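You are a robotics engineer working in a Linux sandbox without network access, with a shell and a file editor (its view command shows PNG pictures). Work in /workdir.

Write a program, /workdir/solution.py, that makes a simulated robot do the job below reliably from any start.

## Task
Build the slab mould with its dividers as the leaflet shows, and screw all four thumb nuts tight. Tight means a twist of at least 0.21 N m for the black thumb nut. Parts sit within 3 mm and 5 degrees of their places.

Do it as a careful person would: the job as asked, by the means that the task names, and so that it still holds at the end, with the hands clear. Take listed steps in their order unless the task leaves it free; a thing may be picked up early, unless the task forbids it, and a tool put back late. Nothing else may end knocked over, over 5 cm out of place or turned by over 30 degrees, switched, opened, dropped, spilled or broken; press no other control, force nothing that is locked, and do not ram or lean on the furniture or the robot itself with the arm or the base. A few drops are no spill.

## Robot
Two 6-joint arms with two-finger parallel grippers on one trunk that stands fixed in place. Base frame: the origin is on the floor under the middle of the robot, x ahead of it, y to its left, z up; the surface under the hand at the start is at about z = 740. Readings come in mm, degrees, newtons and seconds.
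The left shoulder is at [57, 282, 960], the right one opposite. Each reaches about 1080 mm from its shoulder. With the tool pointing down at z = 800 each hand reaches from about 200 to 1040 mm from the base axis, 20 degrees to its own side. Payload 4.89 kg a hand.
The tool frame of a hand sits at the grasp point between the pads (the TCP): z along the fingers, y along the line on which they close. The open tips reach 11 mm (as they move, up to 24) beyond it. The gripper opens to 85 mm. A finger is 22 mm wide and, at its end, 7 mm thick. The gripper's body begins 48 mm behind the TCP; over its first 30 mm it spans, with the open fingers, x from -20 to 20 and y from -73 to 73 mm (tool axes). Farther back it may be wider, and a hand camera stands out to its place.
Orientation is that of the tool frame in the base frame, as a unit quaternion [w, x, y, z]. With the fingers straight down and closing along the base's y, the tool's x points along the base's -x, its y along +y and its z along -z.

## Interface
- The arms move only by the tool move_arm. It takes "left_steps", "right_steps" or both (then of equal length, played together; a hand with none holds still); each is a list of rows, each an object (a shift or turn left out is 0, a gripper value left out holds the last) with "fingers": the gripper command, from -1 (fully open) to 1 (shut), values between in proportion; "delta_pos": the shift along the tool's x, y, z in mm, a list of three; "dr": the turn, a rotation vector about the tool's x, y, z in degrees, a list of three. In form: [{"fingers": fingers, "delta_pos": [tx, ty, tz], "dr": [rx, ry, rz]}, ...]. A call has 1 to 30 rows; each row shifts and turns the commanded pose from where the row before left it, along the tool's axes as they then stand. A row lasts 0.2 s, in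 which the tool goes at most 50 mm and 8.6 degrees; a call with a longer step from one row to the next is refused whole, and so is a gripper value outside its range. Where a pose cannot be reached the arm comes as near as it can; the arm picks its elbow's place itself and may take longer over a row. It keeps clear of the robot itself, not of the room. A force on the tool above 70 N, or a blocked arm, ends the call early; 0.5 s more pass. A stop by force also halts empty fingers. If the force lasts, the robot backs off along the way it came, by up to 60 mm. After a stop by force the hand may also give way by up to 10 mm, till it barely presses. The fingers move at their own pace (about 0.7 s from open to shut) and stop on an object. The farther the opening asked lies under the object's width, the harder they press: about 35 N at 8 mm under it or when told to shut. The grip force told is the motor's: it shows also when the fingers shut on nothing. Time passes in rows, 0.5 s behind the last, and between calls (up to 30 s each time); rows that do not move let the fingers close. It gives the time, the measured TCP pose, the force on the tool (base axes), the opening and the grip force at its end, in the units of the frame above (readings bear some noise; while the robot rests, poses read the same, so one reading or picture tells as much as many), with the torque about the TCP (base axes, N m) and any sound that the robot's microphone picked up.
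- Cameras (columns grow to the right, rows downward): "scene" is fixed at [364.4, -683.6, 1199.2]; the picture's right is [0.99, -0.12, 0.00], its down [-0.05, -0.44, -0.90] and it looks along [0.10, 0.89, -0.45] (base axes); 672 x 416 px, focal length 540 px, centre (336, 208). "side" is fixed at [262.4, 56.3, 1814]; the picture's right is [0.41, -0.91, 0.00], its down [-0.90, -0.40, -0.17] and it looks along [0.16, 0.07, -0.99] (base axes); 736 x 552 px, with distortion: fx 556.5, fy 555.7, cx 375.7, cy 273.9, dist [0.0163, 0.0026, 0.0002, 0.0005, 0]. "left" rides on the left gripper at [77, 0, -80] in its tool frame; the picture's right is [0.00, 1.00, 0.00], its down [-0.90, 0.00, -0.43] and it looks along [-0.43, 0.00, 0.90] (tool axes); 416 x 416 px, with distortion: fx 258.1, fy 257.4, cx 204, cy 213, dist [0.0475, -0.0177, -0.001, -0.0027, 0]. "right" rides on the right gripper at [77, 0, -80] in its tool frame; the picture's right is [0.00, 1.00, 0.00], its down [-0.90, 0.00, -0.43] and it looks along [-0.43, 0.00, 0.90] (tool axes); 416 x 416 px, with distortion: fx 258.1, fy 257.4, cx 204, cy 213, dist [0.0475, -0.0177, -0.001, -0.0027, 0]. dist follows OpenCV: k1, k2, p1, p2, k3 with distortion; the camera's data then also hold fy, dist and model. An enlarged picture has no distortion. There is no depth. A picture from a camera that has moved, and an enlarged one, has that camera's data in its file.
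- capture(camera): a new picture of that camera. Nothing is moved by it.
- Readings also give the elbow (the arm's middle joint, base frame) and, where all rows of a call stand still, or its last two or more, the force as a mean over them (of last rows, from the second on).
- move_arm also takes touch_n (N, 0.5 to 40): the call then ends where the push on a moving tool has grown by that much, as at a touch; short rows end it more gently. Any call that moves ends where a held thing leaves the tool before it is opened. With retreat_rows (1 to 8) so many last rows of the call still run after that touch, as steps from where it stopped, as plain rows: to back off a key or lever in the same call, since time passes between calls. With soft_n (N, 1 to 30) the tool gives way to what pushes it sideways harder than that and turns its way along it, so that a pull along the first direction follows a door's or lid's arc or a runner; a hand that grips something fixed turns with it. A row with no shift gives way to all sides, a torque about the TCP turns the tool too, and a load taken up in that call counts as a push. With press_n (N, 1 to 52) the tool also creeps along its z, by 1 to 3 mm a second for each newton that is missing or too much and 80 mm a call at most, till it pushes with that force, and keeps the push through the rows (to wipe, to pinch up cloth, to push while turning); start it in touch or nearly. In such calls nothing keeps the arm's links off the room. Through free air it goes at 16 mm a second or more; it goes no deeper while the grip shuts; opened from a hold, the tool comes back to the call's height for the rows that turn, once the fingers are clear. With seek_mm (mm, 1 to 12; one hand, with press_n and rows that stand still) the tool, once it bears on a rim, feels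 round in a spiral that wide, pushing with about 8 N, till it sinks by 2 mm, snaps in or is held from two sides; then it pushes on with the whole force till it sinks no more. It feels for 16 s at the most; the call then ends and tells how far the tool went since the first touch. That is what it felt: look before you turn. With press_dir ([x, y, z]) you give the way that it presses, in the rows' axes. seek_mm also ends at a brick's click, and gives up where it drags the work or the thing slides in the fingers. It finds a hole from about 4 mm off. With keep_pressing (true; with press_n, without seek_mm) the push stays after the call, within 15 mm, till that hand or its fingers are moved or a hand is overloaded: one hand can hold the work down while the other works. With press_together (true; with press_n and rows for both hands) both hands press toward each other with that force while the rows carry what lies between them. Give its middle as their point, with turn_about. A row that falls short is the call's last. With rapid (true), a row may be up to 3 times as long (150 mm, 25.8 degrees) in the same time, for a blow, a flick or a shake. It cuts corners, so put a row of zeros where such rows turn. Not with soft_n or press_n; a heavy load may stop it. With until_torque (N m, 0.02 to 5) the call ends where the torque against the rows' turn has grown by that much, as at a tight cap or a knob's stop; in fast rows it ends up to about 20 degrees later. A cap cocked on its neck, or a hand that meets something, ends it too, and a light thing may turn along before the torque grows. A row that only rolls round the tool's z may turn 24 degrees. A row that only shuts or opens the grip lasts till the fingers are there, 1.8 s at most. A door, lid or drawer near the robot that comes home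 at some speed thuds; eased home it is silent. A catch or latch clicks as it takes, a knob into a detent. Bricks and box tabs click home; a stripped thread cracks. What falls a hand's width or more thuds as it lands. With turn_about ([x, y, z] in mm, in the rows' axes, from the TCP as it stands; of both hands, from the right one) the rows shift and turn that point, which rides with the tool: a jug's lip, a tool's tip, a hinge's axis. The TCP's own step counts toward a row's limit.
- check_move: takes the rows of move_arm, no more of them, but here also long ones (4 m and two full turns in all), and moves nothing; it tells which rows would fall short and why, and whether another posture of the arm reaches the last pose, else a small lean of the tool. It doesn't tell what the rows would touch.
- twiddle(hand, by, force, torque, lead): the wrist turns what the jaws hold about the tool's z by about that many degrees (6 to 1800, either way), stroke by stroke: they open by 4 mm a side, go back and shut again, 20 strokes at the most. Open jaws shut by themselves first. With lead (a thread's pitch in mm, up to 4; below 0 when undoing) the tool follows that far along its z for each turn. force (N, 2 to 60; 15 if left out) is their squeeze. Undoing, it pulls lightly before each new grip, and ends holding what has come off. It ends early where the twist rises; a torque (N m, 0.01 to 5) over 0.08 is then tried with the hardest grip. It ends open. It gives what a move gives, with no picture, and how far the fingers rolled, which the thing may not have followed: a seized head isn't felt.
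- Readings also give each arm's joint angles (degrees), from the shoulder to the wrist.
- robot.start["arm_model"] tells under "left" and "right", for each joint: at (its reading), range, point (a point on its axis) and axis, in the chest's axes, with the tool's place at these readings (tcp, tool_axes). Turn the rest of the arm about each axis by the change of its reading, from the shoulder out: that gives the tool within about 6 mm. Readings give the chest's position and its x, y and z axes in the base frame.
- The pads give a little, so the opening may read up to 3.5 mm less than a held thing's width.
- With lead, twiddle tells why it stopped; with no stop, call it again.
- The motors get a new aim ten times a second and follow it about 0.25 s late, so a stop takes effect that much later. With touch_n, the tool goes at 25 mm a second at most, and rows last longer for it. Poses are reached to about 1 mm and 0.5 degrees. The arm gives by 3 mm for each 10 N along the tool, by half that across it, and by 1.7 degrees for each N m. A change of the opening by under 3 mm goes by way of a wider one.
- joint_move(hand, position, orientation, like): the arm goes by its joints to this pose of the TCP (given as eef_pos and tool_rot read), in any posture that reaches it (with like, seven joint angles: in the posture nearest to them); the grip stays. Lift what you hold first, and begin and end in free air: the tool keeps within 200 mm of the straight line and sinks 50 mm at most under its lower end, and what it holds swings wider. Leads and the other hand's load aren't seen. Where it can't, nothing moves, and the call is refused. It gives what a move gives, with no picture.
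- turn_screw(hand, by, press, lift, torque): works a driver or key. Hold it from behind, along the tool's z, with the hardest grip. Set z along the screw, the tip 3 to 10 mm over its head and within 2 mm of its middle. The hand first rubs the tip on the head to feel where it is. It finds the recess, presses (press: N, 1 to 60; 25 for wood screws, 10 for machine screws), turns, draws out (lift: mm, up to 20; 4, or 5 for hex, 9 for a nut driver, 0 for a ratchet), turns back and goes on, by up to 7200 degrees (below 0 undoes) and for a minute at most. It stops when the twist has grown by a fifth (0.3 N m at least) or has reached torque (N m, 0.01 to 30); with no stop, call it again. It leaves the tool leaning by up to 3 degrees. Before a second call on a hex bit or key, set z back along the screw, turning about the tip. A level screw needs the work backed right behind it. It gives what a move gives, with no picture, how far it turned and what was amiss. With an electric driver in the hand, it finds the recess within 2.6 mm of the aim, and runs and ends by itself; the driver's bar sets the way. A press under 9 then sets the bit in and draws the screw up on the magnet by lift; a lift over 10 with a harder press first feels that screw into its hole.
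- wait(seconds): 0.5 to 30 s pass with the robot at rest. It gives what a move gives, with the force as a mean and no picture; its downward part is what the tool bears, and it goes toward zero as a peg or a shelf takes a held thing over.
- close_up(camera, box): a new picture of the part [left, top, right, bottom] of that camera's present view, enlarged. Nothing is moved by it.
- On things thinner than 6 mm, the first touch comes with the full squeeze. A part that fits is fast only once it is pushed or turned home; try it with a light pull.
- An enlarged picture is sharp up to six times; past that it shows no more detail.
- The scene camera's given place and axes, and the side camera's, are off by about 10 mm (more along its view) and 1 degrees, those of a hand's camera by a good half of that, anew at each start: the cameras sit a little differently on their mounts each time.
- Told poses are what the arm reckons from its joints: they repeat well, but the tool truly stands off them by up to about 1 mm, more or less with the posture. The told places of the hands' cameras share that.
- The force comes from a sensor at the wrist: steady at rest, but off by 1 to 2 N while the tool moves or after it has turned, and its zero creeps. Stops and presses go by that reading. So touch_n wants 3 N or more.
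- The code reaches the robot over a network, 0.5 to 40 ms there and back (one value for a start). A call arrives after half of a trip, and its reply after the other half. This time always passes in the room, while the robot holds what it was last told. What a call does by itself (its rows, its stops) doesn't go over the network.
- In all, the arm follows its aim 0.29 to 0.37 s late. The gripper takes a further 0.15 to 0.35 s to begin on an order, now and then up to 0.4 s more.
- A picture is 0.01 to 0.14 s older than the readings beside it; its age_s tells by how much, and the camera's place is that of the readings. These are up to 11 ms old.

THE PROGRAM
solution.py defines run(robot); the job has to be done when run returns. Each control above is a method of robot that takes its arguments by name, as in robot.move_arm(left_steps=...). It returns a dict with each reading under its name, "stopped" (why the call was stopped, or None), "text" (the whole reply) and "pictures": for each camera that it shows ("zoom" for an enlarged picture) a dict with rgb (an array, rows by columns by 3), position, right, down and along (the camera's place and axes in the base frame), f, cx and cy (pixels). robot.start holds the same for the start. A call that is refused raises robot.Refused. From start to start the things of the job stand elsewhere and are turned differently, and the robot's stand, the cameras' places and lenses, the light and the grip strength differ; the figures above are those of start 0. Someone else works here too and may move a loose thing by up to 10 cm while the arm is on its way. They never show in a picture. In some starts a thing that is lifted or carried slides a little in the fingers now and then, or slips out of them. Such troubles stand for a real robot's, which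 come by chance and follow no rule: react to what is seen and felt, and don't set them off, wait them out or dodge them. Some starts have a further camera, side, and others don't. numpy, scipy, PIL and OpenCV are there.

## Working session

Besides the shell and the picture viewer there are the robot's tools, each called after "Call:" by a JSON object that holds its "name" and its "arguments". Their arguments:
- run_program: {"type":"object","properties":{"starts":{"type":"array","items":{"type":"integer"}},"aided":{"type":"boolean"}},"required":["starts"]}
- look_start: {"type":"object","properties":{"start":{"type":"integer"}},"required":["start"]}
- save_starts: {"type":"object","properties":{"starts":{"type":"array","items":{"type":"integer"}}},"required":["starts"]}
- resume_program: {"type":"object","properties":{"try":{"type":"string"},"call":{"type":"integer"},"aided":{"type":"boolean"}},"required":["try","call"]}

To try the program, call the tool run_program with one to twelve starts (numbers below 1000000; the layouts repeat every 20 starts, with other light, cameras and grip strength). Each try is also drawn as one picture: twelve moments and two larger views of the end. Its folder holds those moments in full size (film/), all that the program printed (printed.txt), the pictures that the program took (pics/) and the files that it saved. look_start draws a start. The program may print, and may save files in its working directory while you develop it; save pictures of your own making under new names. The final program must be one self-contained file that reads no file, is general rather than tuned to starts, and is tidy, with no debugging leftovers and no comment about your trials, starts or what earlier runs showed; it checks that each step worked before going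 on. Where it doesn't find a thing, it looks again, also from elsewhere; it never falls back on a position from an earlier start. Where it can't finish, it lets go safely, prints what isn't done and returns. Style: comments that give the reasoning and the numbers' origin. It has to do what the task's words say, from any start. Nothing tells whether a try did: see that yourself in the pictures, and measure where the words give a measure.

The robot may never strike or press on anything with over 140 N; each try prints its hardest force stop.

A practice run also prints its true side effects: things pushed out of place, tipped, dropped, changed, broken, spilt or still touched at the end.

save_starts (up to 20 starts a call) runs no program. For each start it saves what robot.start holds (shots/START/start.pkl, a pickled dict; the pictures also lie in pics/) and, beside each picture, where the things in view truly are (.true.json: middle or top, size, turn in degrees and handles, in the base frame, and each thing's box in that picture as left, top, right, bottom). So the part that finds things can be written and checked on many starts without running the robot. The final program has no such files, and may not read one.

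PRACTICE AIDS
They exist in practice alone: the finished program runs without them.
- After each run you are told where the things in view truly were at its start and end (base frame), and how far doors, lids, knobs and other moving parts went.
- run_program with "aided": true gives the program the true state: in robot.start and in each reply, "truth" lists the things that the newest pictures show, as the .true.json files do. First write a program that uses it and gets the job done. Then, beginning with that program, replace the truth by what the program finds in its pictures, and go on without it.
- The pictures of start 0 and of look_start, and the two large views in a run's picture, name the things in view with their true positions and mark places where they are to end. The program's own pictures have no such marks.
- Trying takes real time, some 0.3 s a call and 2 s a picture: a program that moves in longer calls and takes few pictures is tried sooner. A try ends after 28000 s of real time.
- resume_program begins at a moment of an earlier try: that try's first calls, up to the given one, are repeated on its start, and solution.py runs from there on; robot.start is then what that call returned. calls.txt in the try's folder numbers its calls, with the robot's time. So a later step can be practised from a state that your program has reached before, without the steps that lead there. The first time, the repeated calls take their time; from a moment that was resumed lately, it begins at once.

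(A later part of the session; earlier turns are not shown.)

View /workdir/view/a.png

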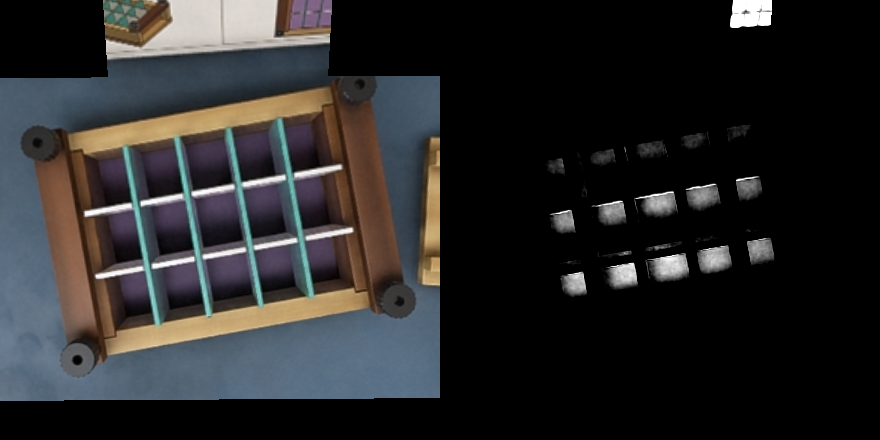

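```bash
cd /workdir; ls; wc -l src/*.py dev/*.py
```

```text
dev
pics
runs
shots
solution.py
src
start0
view
    79 src/a_geometry.py
    85 src/b_kit.py
   189 src/c_vision.py
   181 src/d_fit.py
   196 src/e_hand.py
   639 src/f_job.py
    48 dev/calib.py
    39 dev/cols.py
     5 dev/ed.py
    48 dev/explib.py
   105 dev/harness.py
    31 dev/meas.py
    14 dev/mont.py
    28 dev/off.py
    20 dev/off_state.py
     9 dev/ramp.py
    17 dev/stats.py
    10 dev/summ.py
    12 dev/t_survey.py
    11 dev/tile.py
    30 dev/x_drop.py
    18 dev/x_insert.py
    37 dev/x_nut.py
     1 dev/x_nutlook.py
    25 dev/x_play.py
    24 dev/x_prof.py
    18 dev/x_side.py
    21 dev/x_tri.py
    36 dev/x_zone.py
  1976 total
```

```bash
cd /workdir; cat src/a_geometry.py src/b_kit.py
```

```text
"""Builds the slab mould as its leaflet shows and screws the four thumb nuts tight.

Order of the leaflet: long walls over the studs (grooves inward), short walls into those
grooves (their own grooves inward), long dividers (slots up), short dividers (slots down),
battens over the studs, thumb nuts.

The fits have about a millimetre of play, so all is measured with the hand cameras. Each is
first calibrated on the base's purple liner. A part is then measured in the fingers and its
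seat on the mould with the same camera, so that the errors that remain mostly cancel.

Lengths are in mm, angles in degrees. A pose is a 4 x 4 matrix. A part's frame has its origin
in the middle of its top face, x along it and z up; grooves open toward +y.
"""
import itertools
import math

import cv2
import numpy as np
from scipy.optimize import least_squares
from scipy.spatial.transform import Rotation


class Trouble(Exception):
    """A step did not work; the caller may try it another way."""


# ---------------------------------------------------------------------------- geometry

def pose(x=0.0, y=0.0, z=0.0, yaw=0.0, pitch=0.0, roll=0.0):
    frame = np.eye(4)
    frame[:3, :3] = Rotation.from_euler("ZYX", [yaw, pitch, roll], degrees=True).as_matrix()
    frame[:3, 3] = x, y, z
    return frame


def angles(frame):
    """Yaw, pitch and roll, as pose() takes them."""
    return Rotation.from_matrix(frame[:3, :3]).as_euler("ZYX", degrees=True)


def yaw_of(frame):
    return math.degrees(math.atan2(frame[1, 0], frame[0, 0]))


def wrap(angle, period=360.0):
    return (angle + period / 2) % period - period / 2


def inv(frame):
    return np.linalg.inv(frame)


def apply(frame, points):
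    return np.asarray(points, float) @ frame[:3, :3].T + frame[:3, 3]


def nudge(step):
    """The pose for a shift (mm) and a rotation vector (degrees), given as six numbers."""
    frame = np.eye(4)
    frame[:3, :3] = Rotation.from_rotvec(step[3:], degrees=True).as_matrix()
    frame[:3, 3] = step[:3]
    return frame


def at_height(frame, z):
    frame = frame.copy()
    frame[2, 3] = z
    return frame


def raised(frame, by):
    return at_height(frame, frame[2, 3] + by)


def apart(a, b):
    """The level distance between two poses."""
    return float(np.linalg.norm(a[:2, 3] - b[:2, 3]))


# ---------------------------------------------------------------------------- the kit
# Sizes are as measured in close-ups of the parts. The mould's frame has its origin in the
# middle of the liner's surface, x along the long walls and z up.

BASE_SIZE = (296.0, 204.0)
LINER_OVER_TABLE = 17.0
STUD_X, STUD_Y, STUD_TOP = 132.0, 89.0, 67.0
STUD_SHOULDER = 55.0        # where the thread ends and the wider shank begins
THREAD_PITCH = 1.25
WALL_TOP = 45.0
SHORT_WALL_X = 115.5        # middle of the long walls' 16.2 mm grooves
LONG_DIVIDER_Y = 27.0       # middle of the short walls' 5.2 mm grooves
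SHORT_DIVIDER_X = (-66.0, -22.0, 22.0, 66.0)    # the long dividers' 5.2 mm slots
DIVIDER_TOP = 62.0          # their slots are half as deep
CHAMFER = 1.5               # on the dividers' corners and slot mouths


def edge(start, end, z=0.0):
    """Rows of (x, y, z, outward normal x, y) along an edge that has the part on its left.

    Short edges get as many as 8 points, since they alone fix a part's place along its length.
    """
    start, end = np.array(start, float), np.array(end, float)
    length = np.linalg.norm(end - start)
    way = (end - start) / length
    margin = min(1.5, 0.3 * length)     # corners are rounded
    steps = np.linspace(margin, length - margin, max(8, int(length / 1.5)))
    return np.array([[*(start + s * way), z, way[1], -way[0]] for s in steps])


def circle(x, radius, hole=False, count=36):
    turn = np.linspace(0, 2 * math.pi, count, endpoint=False)
    rim = np.c_[np.cos(turn), np.sin(turn)]
    return np.c_[rim * radius + [x, 0], np.zeros(count), -rim if hole else rim]


def bar(length, width, notches=(), notch_width=0.0, notch_depth=0.0):
    """The outline of a rectangle with notches in its +y side."""
    x, y = length / 2, width / 2
    corners = [(-x, y), (-x, -y), (x, -y), (x, y)]
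    for middle in sorted(notches, reverse=True):
        right, left = middle + notch_width / 2, middle - notch_width / 2
        corners += [(right, y), (right, y - notch_depth), (left, y - notch_depth), (left, y)]
    return np.vstack([edge(a, b) for a, b in zip(corners, corners[1:] + corners[:1])])


def divider_top(length):
    """The outline of a 4 mm sheet's top edge, within its bevels; its ends show at the foot of their chamfers."""
    outline = bar(length, 3.7)
    outline[np.abs(outline[:, 3]) > 0.5, 2] = -CHAMFER
    return outline


class Kind:
    """A kind of part.

    rest: the height of its top over the table where it waits. grip_depth: how far the
    fingertips go down its sides. landmarks: how far from its middle the spots lie that the
    hand's camera may stand over when it is gripped, the best first. Each is at or near a groove,
    hole or end: seen from straight above, these tell its place whatever its exact height.
    """

    def __init__(self, name, size, outline, rest, grip_depth, landmarks=(), grooved=False):
        self.name, self.outline, self.rest, self.grooved = name, outline, rest, grooved
        self.length, self.width, self.height = size
        self.grip_depth, self.landmarks = grip_depth, landmarks
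        self.opening = self.width + 8       # the battens lie as little as 19 mm apart


LONG_WALL = Kind("long wall", (292, 20, 45),
                 np.vstack([bar(292, 20, (-SHORT_WALL_X, SHORT_WALL_X), 16.2, 5),
                            circle(-STUD_X, 4.8, True), circle(STUD_X, 4.8, True)]),
                 rest=45, grip_depth=32, landmarks=(SHORT_WALL_X, 100, STUD_X), grooved=True)
SHORT_WALL = Kind("short wall", (167, 15, 45), bar(167, 15, (-LONG_DIVIDER_Y, LONG_DIVIDER_Y), 5.2, 4),
                  rest=45, grip_depth=32, landmarks=(75.5, 88, 100, 42, 30), grooved=True)
LONG_DIVIDER = Kind("long divider", (223, 4, 62), divider_top(223), rest=74, grip_depth=28, landmarks=(103.5,))
SHORT_DIVIDER = Kind("short divider", (157, 4, 62), divider_top(157), rest=74, grip_depth=28, landmarks=(70.5,))
BATTEN = Kind("batten", (204, 28, 14),
              np.vstack([bar(204, 28), circle(-STUD_Y, 4.9, True), circle(STUD_Y, 4.9, True)]),
              rest=14, grip_depth=11, landmarks=(STUD_Y, 82, 75))
NUT = Kind("thumb nut", (29, 29, 18), np.vstack([circle(0, 13.5, count=60), circle(0, 4.3, True)]),
           rest=18, grip_depth=12)
LINER_OUTLINE = bar(214, 156)
```

```bash
cd /workdir; cat src/c_vision.py
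```

```text
# ---------------------------------------------------------------------------- pictures

TABLE_COLOUR = np.array([80.0, 98.0, 114.0])    # the table's blue at an average exposure


class View:
    """An undistorted picture, with the camera's told pose and the error of its mount."""

    def __init__(self, picture, mount, gains):
        self.rgb = (picture["rgb"] * gains).astype(np.float32)
        axes = np.stack([picture["right"], picture["down"], picture["along"]], axis=1)
        self.told = np.eye(4)
        self.told[:3, :3] = Rotation.from_matrix(axes).as_matrix()
        self.told[:3, 3] = picture["position"]
        self.mount = mount
        self.focal = picture["f"]
        # The told centre counts from the picture's corner, arrays from the first pixel's middle.
        self.centre = np.array([picture["cx"], picture["cy"]]) - 0.5

    @property
    def camera(self):
        return self.told @ self.mount

    def slopes(self, points):
        """The points' directions from the camera, as right and down over along."""
        local = apply(inv(self.camera), points)
        return local[..., :2] / np.maximum(local[..., 2:], 1e-3)

    def colours(self, points):
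        """The colours seen at a two-dimensional array of points; NaN outside the picture."""
        pixels = (self.slopes(points) * self.focal + self.centre).astype(np.float32)
        return cv2.remap(self.rgb, pixels[..., 0], pixels[..., 1], cv2.INTER_LINEAR,
                         borderMode=cv2.BORDER_CONSTANT, borderValue=(np.nan,) * 3)


def white_balance(rgb, otherwise):
    """Factors that undo a picture's exposure and colour cast, going by the table's blue."""
    pixels = rgb.reshape(-1, 3).astype(float)
    red, green, blue = pixels.T
    table = (blue > 1.15 * red) & (blue > 1.05 * green) & (green > 1.05 * red) & (green > 35)
    return TABLE_COLOUR / np.median(pixels[table], axis=0) if table.mean() > 0.1 else otherwise


def ramp(value, low, high):
    return np.clip((value - low) / (high - low), 0, 1)


def likeness(rgb, what):
    """How much each colour is that of a kind's top face, of the liner or of the table.

    Hue picks the material. Brightness then sets a top face apart from the sides under it,
    which get about two thirds of its light.
    """
    red, green, blue = np.moveaxis(np.nan_to_num(rgb) + 1.0, -1, 0)
    wood = ramp(red / blue, 1.2, 1.4)
    if what == "table":
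        return ramp(blue / red, 1.15, 1.3) * ramp(blue / green, 1.0, 1.08) * ramp(green / red, 1.0, 1.1)
    if what == "liner":
        return ramp(red / green, 1.02, 1.1) * ramp(blue / green, 1.08, 1.18) * ramp(green, 50, 80)
    if what is LONG_WALL:
        return wood * ramp(green / red, 0.73, 0.79) * red / 210
    if what is SHORT_WALL:
        return wood * ramp(green / red, 0.82, 0.77) * red / 210
    if what is BATTEN:
        return ramp(red / blue, 1.1, 1.3) * ramp(green / red, 0.86, 0.8) * ramp(red, 215, 180) * ramp(red, 60, 110)
    if what is SHORT_DIVIDER:
        return ramp(green / red, 1.2, 1.4) * ramp(green / blue, 0.92, 0.98) * green / 200
    low, high = np.minimum(np.minimum(red, green), blue), np.maximum(np.maximum(red, green), blue)
    if what is LONG_DIVIDER or what == "white":
        return ramp(low / high, 0.75, 0.85) * low / 220
    return np.maximum(ramp(low / high, 0.76, 0.86) * ramp(high, 150, 120), ramp(high, 40, 28)) * (high > 1)


class Plan:
    """A map of one level plane, stitched from views; each spot from the view most overhead."""

    def __init__(self, views, z, low, high, cell):
        self.z, self.low, self.cell = z, np.array(low, float), cell
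        x, y = np.meshgrid(np.arange(low[0], high[0], cell), np.arange(low[1], high[1], cell))
        self.points = np.stack([x, y, np.full_like(x, z)], axis=-1)
        self.rgb = np.full(self.points.shape, np.nan, np.float32)
        nearest = np.full(x.shape, np.inf)
        for view in views:
            rgb = view.colours(self.points)
            right, down = np.moveaxis(view.slopes(self.points), -1, 0)
            # The open fingers fill the picture's lower corners, the palm its lower edge.
            clear = ((down < 0.08) | (np.abs(right) < 0.26)) & (down < 0.68)
            offset = np.linalg.norm(self.points[..., :2] - view.camera[:2, 3], axis=-1)
            better = clear & np.isfinite(rgb[..., 0]) & (offset < nearest)
            self.rgb[better], nearest[better] = rgb[better], offset[better]

    def likeness(self, what):
        return likeness(self.rgb, what).astype(np.float32)

    def _disc(self, width):
        return cv2.getStructuringElement(cv2.MORPH_ELLIPSE, (int(width / self.cell) | 1,) * 2)

    def _patches(self, what, solid):
        """A mask of the patches of a colour that are at least `solid` wide."""
        return cv2.morphologyEx((self.likeness(what) > 0.6).astype(np.uint8), cv2.MORPH_OPEN, self._disc(solid))

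    def _hull(self, patches, margin):
        mask = np.zeros_like(patches)
        if patches.any():
            cv2.fillConvexPoly(mask, cv2.convexHull(cv2.findNonZero(patches)), 1)
        return cv2.dilate(mask, self._disc(2 * margin)) > 0

    def table(self, margin):
        """A mask of the table's blue top with all that stands on it, and a margin round it."""
        return self._hull(self._patches("table", 10), margin)

    def leaflet(self):
        """A mask of the leaflet: the largest group of broad white patches over the table."""
        patches = self._patches("white", 20) * self.table(0)
        if patches.any():
            count, labels = cv2.connectedComponents(cv2.dilate(patches, self._disc(70)))
            patches *= labels == np.bincount(labels[patches > 0], minlength=count).argmax()
        return self._hull(patches, 8)

    def liner(self):
        """The liner's pose, from the rectangle round its purple; None if none has its size."""
        purple = (self.likeness("liner") > 0.5).astype(np.uint8)
        # Dividers and their shadows cut the liner into fields, up to 30 mm apart as seen.
        for bridge in (4, 30):
            size = int(bridge / self.cell) | 1
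            joined = cv2.morphologyEx(purple, cv2.MORPH_CLOSE, np.ones((size, size), np.uint8))
            for contour in cv2.findContours(joined, cv2.RETR_EXTERNAL, cv2.CHAIN_APPROX_SIMPLE)[0]:
                middle, sides, turn = cv2.minAreaRect(contour)
                if abs(max(sides) * self.cell - 214) < 18 and abs(min(sides) * self.cell - 156) < 15:
                    turn += 0 if sides[0] > sides[1] else 90
                    return pose(*(self.low + np.array(middle) * self.cell), self.z, turn % 180)
        return None

    def find(self, kind, allowed):
        """(score, pose) of the things of a kind that stand within a mask, the best first."""
        strength = self.likeness(kind) * allowed
        score, turn = self._discs(strength) if kind is NUT else self._bars(strength, kind)
        found = []
        while score.max() > 0.25 and len(found) < 6:
            best = np.unravel_index(score.argmax(), score.shape)
            place = pose(*self.points[best], turn[best])
            found.append((float(score[best]), place))
            local = np.abs(apply(inv(place), self.points))
            score[(local[..., 0] < kind.length * 0.8) & (local[..., 1] < kind.width / 2 + 18)] = 0
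        return found

    def _discs(self, strength):
        """Per spot: a nut-sized disc's likeness less that of the ring round it."""
        half = int(26 / self.cell)
        radius = np.hypot(*np.mgrid[-half:half + 1, -half:half + 1]) * self.cell
        disc, ring = radius < 13, (radius > 19) & (radius < 26)
        kernel = (disc / disc.sum() - 1.5 * ring / ring.sum()).astype(np.float32)
        return cv2.filter2D(strength, -1, kernel), np.zeros_like(strength)

    def _bars(self, strength, kind):
        """Per spot: the score and turn of the bar that fits best.

        A bar has its colour in all four quarters of its length, and less of it beyond both
        sides and both ends.
        """
        score, turns = np.zeros_like(strength), np.zeros_like(strength)
        rows, columns = np.nonzero(strength > 0.3)
        if len(rows) < 20:
            return score, turns
        middle, radius = cv2.minEnclosingCircle(np.c_[columns, rows].astype(np.float32))
        size = int(2 * radius + 40 / self.cell)
        length, width, band = kind.length / self.cell, kind.width / self.cell, 4 / self.cell

        def mean(image, long, wide, *offsets):
            blurred = cv2.blur(image, (int(long) | 1, int(wide) | 1))
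            return [np.roll(blurred, (round(dy), round(dx)), (0, 1)) for dx, dy in offsets]

        for turn in np.arange(0, 180, 1.0 if kind.width < 10 else 2.0):
            warp = cv2.getRotationMatrix2D(middle, turn, 1.0)
            warp[:, 2] += size / 2 - np.array(middle)
            image = cv2.warpAffine(strength, warp, (size, size))
            quarters = mean(image, 0.23 * length, 0.7 * width,
                            *[(share * length, 0) for share in (-0.36, -0.12, 0.12, 0.36)])
            inside = np.minimum.reduce(quarters)
            sides = mean(image, 0.9 * length, band, (0, width / 2 + band), (0, -width / 2 - band))
            ends = mean(image, band, 0.7 * width, (length / 2 + 1.5 * band, 0), (-length / 2 - 1.5 * band, 0))
            around = sides + ends
            fit = (inside - sum(around) / 4) * (np.maximum.reduce(around) < 0.9 * inside)
            fit = cv2.warpAffine(fit, warp, strength.shape[::-1], flags=cv2.INTER_LINEAR | cv2.WARP_INVERSE_MAP)
            turns[fit > score] = turn
            score = np.maximum(score, fit)
        return score, turns
```

```bash
cd /workdir; cat src/d_fit.py src/e_hand.py
```

```text
# ---------------------------------------------------------------------------- fitting outlines

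# Which of a pose's six numbers (shift x, y, z; turn about x, y, z) a fit may change.
SHIFT, LEVEL, LEVEL_AND_HEIGHT, IN_FINGERS = (0, 1), (0, 1, 5), (0, 1, 2, 5), (0, 1, 2, 4, 5)


class Edges:
    """What one view shows across an outline, `reach` to either side of each of its points.

    strength tells, per point and offset, how sharply the colour leaves that of the top face.
    That colour is known by `what` the thing is; with `local`, it is taken from just inside each point.
    """

    def __init__(self, view, frame, outline, what, reach, local):
        points = apply(frame, outline[:, :3])
        camera = view.camera[:3, 3]
        self.pixel = float(np.median(np.linalg.norm(points - camera, axis=1))) / view.focal
        step = max(self.pixel / 2, reach / 80)
        blur = max(1.2 * self.pixel, step)
        count = int((reach + 3 * blur) / step) + 1
        self.offsets = np.arange(-count, count + 1) * step
        normals = outline[:, 3:] @ frame[:3, :2].T
        lines = points[:, None] + self.offsets[:, None] * normals[:, None]
        sideways = np.cross(normals, frame[:3, 2])[:, None]
        rgb = np.mean([view.colours(lines + s * sideways) for s in (-0.3, 0, 0.3)], axis=0)
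        seen = np.isfinite(rgb[:, np.abs(self.offsets) < 4 * blur]).all(axis=(1, 2))
        self.outline, rgb = outline[seen], rgb[seen]
        self.rays = (points[seen] - camera) @ frame[:3, :3]
        self.strength = np.zeros(rgb.shape[:2], np.float32)
        if seen.any():
            like = likeness(rgb, what)
            if local:
                own = rgb[:, self.offsets < -reach].mean(axis=1, keepdims=True)
            else:
                own = np.median(np.nan_to_num(rgb[like >= 0.9 * np.percentile(like, 95)]), axis=0)
            # The difference saturates, so that the top's own edge beats stronger ones beyond it.
            away = 130 * np.tanh(np.linalg.norm(rgb - own, axis=-1) / 130)
            # A chamfer is lit otherwise than the top, so its foot is told by the hue alone.
            chamfered = self.outline[:, 2] < 0
            away[chamfered] = -130 * ramp(like[chamfered], 0, 0.45)
            away = cv2.GaussianBlur(away, (6 * int(blur / step) + 3, 1), blur / step)
            self.strength = np.nan_to_num(np.gradient(away, axis=1)) * (2.5 * blur / step)     # a step's height
            self.strength[:, np.abs(self.offsets) > reach] = 0

    def levers(self):
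        """How far each edge point seems to move along its normal, per mm and degree of the part."""
        normals = self.outline[:, 3:]
        parallax = -np.sum(normals * self.rays[:, :2], axis=1) / self.rays[:, 2]
        shift = np.c_[normals, parallax]
        return np.c_[shift, np.radians(np.cross(self.outline[:, :3], shift))]

    def peaks(self):
        """Each point's strongest edge: its offset, and whether it stands out from the grain."""
        rows = np.arange(len(self.strength))
        best = 1 + self.strength[:, 1:-1].argmax(axis=1)
        before, peak, after = (self.strength[rows, best + k] for k in (-1, 0, 1))
        between = 0.5 * (after - before) / np.maximum(2 * peak - before - after, 1e-6)
        return self.offsets[best] + between * (self.offsets[1] - self.offsets[0]), peak > 12


def vote(edges, search, turns):
    """The level shift and turn, within `search` mm, that lays the outline on the most edges."""
    cell = search / 12
    span = max(np.abs(e.outline[:, :2]).max() for e in edges)
    grid = np.arange(-12, 13) * cell
    steps = np.array(list(itertools.product(grid, grid, np.degrees(grid[::2] / span) if turns else [0.0])))
    votes = np.zeros(len(steps))
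    for e in edges:
        step = e.offsets[1] - e.offsets[0]
        strength = cv2.dilate(np.maximum(e.strength, 0), np.ones((1, int(cell / step) | 1), np.uint8))
        strength += cv2.blur(strength, (int(2 * cell / step) | 1, 1))
        index = np.rint((steps @ e.levers()[:, LEVEL].T - e.offsets[0]) / step).astype(int)
        votes += strength[np.arange(len(strength)), np.clip(index, 0, len(e.offsets) - 1)].sum(axis=1)
    x, y, turn = steps[votes.argmax()]
    return pose(x, y, yaw=turn)


class Fit:
    """The pose at which an outline lies on the edges that the views show.

    With `search`, the guess may be off by that many mm. matches holds, per view, the outline's
    rows that found their edge and that edge's offsets. along and across are the shares that
    did so, of the points in view that fix the part's x and its y.
    """

    def __init__(self, views, frame, outline, what, free, search=0.0, reach=1.5):
        self.pose, self.matches, self.along, self.across = frame, [], 0.0, 0.0

        def measure(distance, local=False):
            found = [(view, Edges(view, self.pose, outline, what, distance, local)) for view in views]
            return [(view, e) for view, e in found if len(e.outline)]

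        if search:
            edges = [e for _, e in measure(1.3 * search)]
            if not edges:
                return
            self.pose = self.pose @ vote(edges, search, 5 in free)
        for distance, local in ((reach, False), (reach, False), (max(0.9, reach / 2), True), (max(0.7, reach / 3), True)):
            found = measure(distance, local)
            if not found:
                return
            levers = np.vstack([e.levers()[:, free] for _, e in found])
            # Bevels make a top face look a little narrower all round; that is fitted as well.
            levers = np.c_[levers, np.ones(len(levers))]
            offsets, clear = map(np.concatenate, zip(*[e.peaks() for _, e in found]))
            pixel = np.concatenate([np.full(len(e.outline), e.pixel) for _, e in found])
            slack = 0.15 + 0.3 * pixel      # rounded edges, and the picture's resolution
            step = np.zeros(len(free) + 1)
            firmness = np.diag([0.5] * len(free) + [1e6 if 2 in free else 30.0])
            for spread in (6, 4, 2, 1, 1, 1):
                weight = clear / slack ** 2 / (1 + ((offsets - levers @ step) / (spread * slack)) ** 2) ** 2
                normal = levers.T @ (levers * weight[:, None]) + firmness
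                step = np.linalg.solve(normal, levers.T @ (weight * offsets))
            full = np.zeros(6)
            full[list(free)] = step[:-1]
            self.growth = step[-1]  #DEV
            before, self.pose = self.pose, self.pose @ nudge(full)
        good = clear & (np.abs(offsets - levers @ step) < 2.5 * slack)
        rows = np.vstack([e.outline for _, e in found])
        lengthwise = np.abs(rows[:, 3]) > 0.7
        self.along = good[lengthwise].sum() / max(lengthwise.sum(), 6)
        self.across = good[~lengthwise].sum() / max(np.sum(~lengthwise), 6)
        spots = apply(before, rows[:, :3] + offsets[:, None] * np.c_[rows[:, 3:], np.zeros(len(rows))])
        owner = np.concatenate([np.full(len(e.outline), k) for k, (_, e) in enumerate(found)])
        self.matches = [(view, rows[good & (owner == k)], spots[good & (owner == k)])
                        for k, (view, _) in enumerate(found)]

    def sure(self, share=0.5):
        return min(self.along, self.across) >= share

    def __str__(self):  #DEV
        return f"{show(self.pose)} along {self.along:.2f} across {self.across:.2f} g {getattr(self, 'growth', 0):.2f}"  #DEV


def find_stud(view, frame, search):
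    """The middle of a stud's tip, within `search` mm of a pose; None if there is none.

    The tip is a mirror, of any grey. It is told by being a flat of one colour, 6 mm across,
    with other colours all round it: those of its chamfer.
    """
    cell, half = 0.1, int(10 * search) + 50
    y, x = np.mgrid[-half:half + 1, -half:half + 1] * cell
    rgb = np.nan_to_num(view.colours(apply(frame, np.stack([x, y, 0 * x], axis=-1))))
    rgb = cv2.GaussianBlur(rgb, (0, 0), 1.0)
    disc = (np.hypot(*np.mgrid[-28:29, -28:29]) * cell < 2.75).astype(np.float32)
    mean = cv2.filter2D(rgb, -1, disc / disc.sum())
    spread = np.sqrt(np.maximum(cv2.filter2D(rgb ** 2, -1, disc / disc.sum()) - mean ** 2, 0).sum(axis=-1))
    rim = [np.roll(rgb, (round(radius * math.sin(turn)), round(radius * math.cos(turn))), (0, 1))
           for turn in np.linspace(0, 2 * math.pi, 24, endpoint=False) for radius in (33, 45)]
    contrast = np.mean([np.tanh(np.linalg.norm(colour - mean, axis=-1) / 25) for colour in rim], axis=0)
    grey = mean.min(axis=-1) > 0.75 * mean.max(axis=-1)
    score = cv2.GaussianBlur(contrast - spread / 30, (0, 0), 1.0) * grey * (np.hypot(x, y) < search)
    best = np.unravel_index(score.argmax(), score.shape)
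    note(f"   stud score {score[best]:.2f} contrast {contrast[best]:.2f} spread {spread[best]:.1f}")  #DEV
    return apply(frame, [x[best], y[best], 0]) if score[best] > 0.35 else None


def near(outline, point, radius):
    return outline[np.linalg.norm(outline[:, :2] - point[:2], axis=1) < radius]


def solve_mount(sightings, mount, liner):
    """The camera mount's error and the liner's pose that best explain all sightings of it.

    A sighting is (told camera pose, outline rows, their directions in the camera's frame).
    """
    def misses(values):
        result = []
        for told, rows, rays in sightings:
            camera = inv(liner @ pose(*values[6:])) @ told @ nudge(values[:6])
            rays = rays @ camera[:3, :3].T
            hits = camera[:3, 3] - rays * (camera[2, 3] / rays[:, 2:])
            result.append(np.sum((hits[:, :2] - rows[:, :2]) * rows[:, 3:], axis=1))
        # The mount is off by some 6 mm and 0.6 degrees; this holds it while views are few.
        return np.concatenate(result + [0.1 * values[:6] / [6, 6, 6, 0.6, 0.6, 0.6]])

    first = np.r_[mount[:3, 3], Rotation.from_matrix(mount[:3, :3]).as_rotvec(degrees=True), np.zeros(4)]
    solution = least_squares(misses, first, loss="soft_l1", f_scale=0.4)
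    return nudge(solution.x[:6]), liner @ pose(*solution.x[6:]), float(np.median(np.abs(solution.fun)))


# ---------------------------------------------------------------------------- the hands
# A hand's frame is its tool frame turned so that z points up from the fingers: it equals the
# base's axes when the fingers point down and the camera is on the robot's side.

TOOL_AXES = np.diag([-1.0, 1.0, -1.0])
CAMERA_ON_HAND = np.array([[0, 0.9028, 0.4301, -77], [1, 0, 0, 0], [0, 0.4301, -0.9028, 80], [0, 0, 0, 1]])
CAMERA_LEAN = 25.5          # pitching the hand by this much makes its camera look straight down
PICTURE_SIZE = 416
FULL_GAP = 85.0
TIP_REACH = 24.0            # of the fingertips beyond the TCP, at openings under 40 mm
WRIST_HEIGHT = 242.0        # of the wrist over the TCP, from the arm's model
WRIST_OFFSET = 127.0        # of the wrist from the arm's plane, from the arm's model


def gripper_outline(gap):
    """Points on the gripper's flanks, in the hand's frame, as measured in a picture from the side."""
    heights = np.arange(0, 96, 1.5)     # over the fingertips
    flank = np.interp(heights, [0, 7, 37, 44, 60, 95], np.r_[gap / 2 + np.array([7, 13, 13, 32, 37]), 67])
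    return np.array([(x * (11 if z < 37 else 18), side * y, z - TIP_REACH)
                     for y, z in zip(flank, heights) for side in (-1, 1) for x in (-1, -0.5, 0, 0.5, 1)])


class Hand:
    def __init__(self, robot, side):
        self.robot, self.side = robot, side
        self.outward = 1 if side == "left" else -1
        self.axis = np.array(robot.start["chest position"]) + robot.start["arm_model"][side]["point"][0]
        self.mount, self.gains = np.eye(4), np.ones(3)
        self.held = None
        self.liner_height = None    # as this hand sees it, once its camera is calibrated
        self._read(robot.start)
        self.aim = self.pose        # the commanded pose, which the rows of a call start from

    def _read(self, reply):
        w, x, y, z = reply[self.side + "_tool_rot"]
        self.pose = np.eye(4)
        self.pose[:3, :3] = Rotation.from_quat([x, y, z, w]).as_matrix() @ TOOL_AXES
        self.pose[:3, 3] = reply[self.side + "_eef_pos"]
        self.gap = reply[self.side + "_finger_gap"]
        self.force = np.array(reply[self.side + "_force"])
        self.torque = np.array(reply[self.side + "_wrist_torque"])
        self.reply = reply

    @property
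    def lens(self):
        """The camera's place in the hand's frame."""
        return (CAMERA_ON_HAND @ self.mount)[:3, 3]

    def stretch(self, goal):
        """The level distance from the arm's axis to its wrist; its links allow up to 900 mm."""
        return float(np.linalg.norm(apply(goal, [0, 0, WRIST_HEIGHT])[:2] - self.axis[:2]))

    def can_roll_to(self, goal):
        """Whether the last joint, with its range of 170 degrees either way, allows this yaw."""
        dx, dy = goal[:2, 3] - self.axis[:2]
        heading = math.degrees(math.atan2(dy, dx))
        heading += self.outward * math.degrees(math.asin(min(1.0, WRIST_OFFSET / math.hypot(dx, dy))))
        return abs(yaw_of(goal)) < 125 and abs(yaw_of(goal) - heading) < 155

    def can_go(self, *goals):
        """Whether the arm gets through these poses without meeting the robot itself."""
        return "every row is in reach" in self.robot.check_move(**{self.side + "_steps": self._rows(list(goals))})["text"]

    def _rows(self, path):
        rows = []
        for here, there in zip([self.aim] + path, path):
            step = inv(here) @ there
            turn = Rotation.from_matrix(step[:3, :3]).as_rotvec(degrees=True)
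            rows.append({"delta_pos": (TOOL_AXES @ step[:3, 3]).tolist(), "dr": (TOOL_AXES @ turn).tolist()})
        return rows

    def follow(self, path, still=2, gap=None, **options):
        """Moves through poses, a row each, and rests for `still` rows. False if it was stopped."""
        rows = self._rows(path) + [{"delta_pos": [0, 0, 0]} for _ in range(still)]
        if gap is not None:
            rows[0]["fingers"] = 1 - 2 * gap / FULL_GAP
        for first in range(0, len(rows), 30):
            self._read(self.robot.move_arm(**{self.side + "_steps": rows[first:first + 30]}, **options))
            if self.reply["stopped"]:
                note("stopped:", self.reply["stopped"])  #DEV
                self.aim = self.pose
                return False
        self.aim = path[-1] if path else self.aim
        return True

    def line(self, start, goal, speed=45.0, eased=True):
        """Poses from start to goal, `speed` mm a row. Yaw goes through 0, never through 180."""
        first, last = np.r_[start[:3, 3], angles(start)], np.r_[goal[:3, 3], angles(goal)]
        rows = max(np.linalg.norm(last[:3] - first[:3]) / speed, np.abs(last[3:] - first[3:]).sum() / 8.0)
        steps = np.ones(max(1, math.ceil(rows)))
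        if eased and rows > 0.4:
            steps = np.r_[0.3, 0.6, steps[1:], 0.6, 0.3]
        return [pose(*(first + share * (last - first))) for share in np.cumsum(steps) / steps.sum()]

    def go(self, *goals, speed=45.0, gap=None):
        """Moves through free air, by straight lines; raises Trouble if it does not get there."""
        path = []
        for goal in goals:
            path += self.line(path[-1] if path else self.aim, goal, speed)
        if not self.follow(path, gap=gap):
            raise Trouble(f"the {self.side} arm was stopped on its way: {self.reply['stopped']}")
        # Poses are reached to 1 mm and half a degree; more shows that the aim was lost track of.
        for retry in (True, False):
            miss = inv(goals[-1]) @ self.pose
            if np.linalg.norm(miss[:3, 3]) < 1.8 and np.abs(angles(miss)).max() < 0.8:
                return
            note("missed by", show(miss))  #DEV
            self.aim = self.pose
            if retry and np.linalg.norm(miss[:3, 3]) < 12:
                self.follow(self.line(self.aim, goals[-1], speed))
            elif np.linalg.norm(miss[:3, 3]) > 4:
                raise Trouble(f"the {self.side} arm cannot reach {np.round(goals[-1][:3, 3])}")

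    def travel(self, goal, over, gap=None):
        """Goes to a pose by a way that keeps the TCP at least as high as `over` while it moves level."""
        goals = [goal]
        if apart(self.aim, goal) > 8 or abs(yaw_of(self.aim) - yaw_of(goal)) > 8:
            goals = [at_height(self.aim, over)] if self.aim[2, 3] < over - 1 else []
            goals += [at_height(goal, over), goal] if goal[2, 3] < over - 1 else [goal]
        self.go(*goals, gap=gap)

    def align(self, goal, points, tolerance):
        """Goes to a pose so that points that ride with the hand are within tolerance, level.

        The arm aims in steps of 1 mm and half a degree, on a grid that lies differently after
        each larger move. So the hand backs off and comes in again until the rest is small.
        """
        for attempt in range(9):
            miss = np.abs(apply(inv(goal) @ self.pose, points) - points)[:, :2].max()
            if miss < tolerance + 0.04 * attempt:
                note("  align", attempt, f"{miss:.2f}")  #DEV
                return
            # Part of each miss is taken as an error in the reckoned aim, the rest as the grid's.
            error = inv(self.aim) @ self.pose
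            self.aim = self.aim @ pose(*(0.4 * np.r_[error[:3, 3], angles(error)]))
            self.follow([goal @ pose(1.5, 1.5, 4, yaw=2.0), goal])

    def feel_down(self, to_z, speed, touch=4.0):
        """Goes straight down, `speed` mm a row, till it touches. True if it did."""
        return not self.follow(self.line(self.aim, at_height(self.aim, to_z), speed, eased=False),
                               still=0, touch_n=touch)

    def tare(self):
        """Takes the force and torque in free air as zero.

        After a turn of the wrist the sensor reads up to 6 N off, until a call that feels for a
        touch; so such a call comes first.
        """
        self.follow([raised(self.aim, 0.2)], still=0, touch_n=20)
        self.follow([], still=3)
        self.zero = self.force, self.torque

    def load(self):
        """The force and the torque on the tool since tare(), in the hand's axes."""
        axes = self.pose[:3, :3]
        return (self.force - self.zero[0]) @ axes, (self.torque - self.zero[1]) @ axes

    def open_to(self, gap):
        self._read(self.robot.move_arm(**{self.side + "_steps": [{"fingers": 1 - 2 * gap / FULL_GAP}]}))

    def twiddle(self, by, torque):
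        """Screws a nut down, stroke by stroke. Gives the degrees turned and whether that twist was reached."""
        self._read(self.robot.twiddle(hand=self.side, by=by, force=15, torque=torque, lead=THREAD_PITCH))
        self.aim = self.pose
        return self.reply["fingers rolled"], "rose to the torque" in (self.reply["stopped"] or "")

    def _picture(self, box):
        return self.robot.close_up(camera=self.side, box=box)["pictures"]["zoom"]

    def look(self):
        """The whole picture. It is asked for as an enlargement, since these have no distortion."""
        picture = self._picture([0, 0, PICTURE_SIZE, PICTURE_SIZE])
        self.gains = white_balance(picture["rgb"], self.gains)
        return View(picture, self.mount, self.gains)

    def zoom(self, points, margin):
        """An enlarged picture of the points, with a margin in mm round them."""
        lens = self.robot.start["pictures"][self.side]
        local = apply(inv(self.pose @ CAMERA_ON_HAND @ self.mount), np.atleast_2d(points))
        depth = np.maximum(local[:, 2:], 20.0)
        slopes = local[:, :2] / depth
        slopes *= 1 + lens["dist"][0] * np.sum(slopes ** 2, axis=1, keepdims=True)
        pixels, rim = slopes * lens["f"] + [lens["cx"], lens["cy"]], margin * lens["f"] / depth
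        low = np.clip((pixels - rim).min(axis=0), 0, PICTURE_SIZE)
        high = np.clip((pixels + rim).max(axis=0), 0, PICTURE_SIZE)
        # Enlargements are sharp up to six times.
        size = math.ceil(min(max(np.max(high - low), PICTURE_SIZE / 6), PICTURE_SIZE))
        left, top = (int(c) for c in np.clip((low + high - size) / 2, 0, PICTURE_SIZE - size))
        return View(self._picture([left, top, left + size, top + size]), self.mount, self.gains)

    def over(self, point, height, yaw=0.0, pitch=0.0, ahead=0.0, aside=0.0):
        """The hand's pose with its camera `height` over a point, which lies `ahead` and `aside` of it."""
        goal = pose(*point, yaw) @ pose(-ahead, -aside, height, pitch=pitch)
        return goal @ pose(*-self.lens)
```

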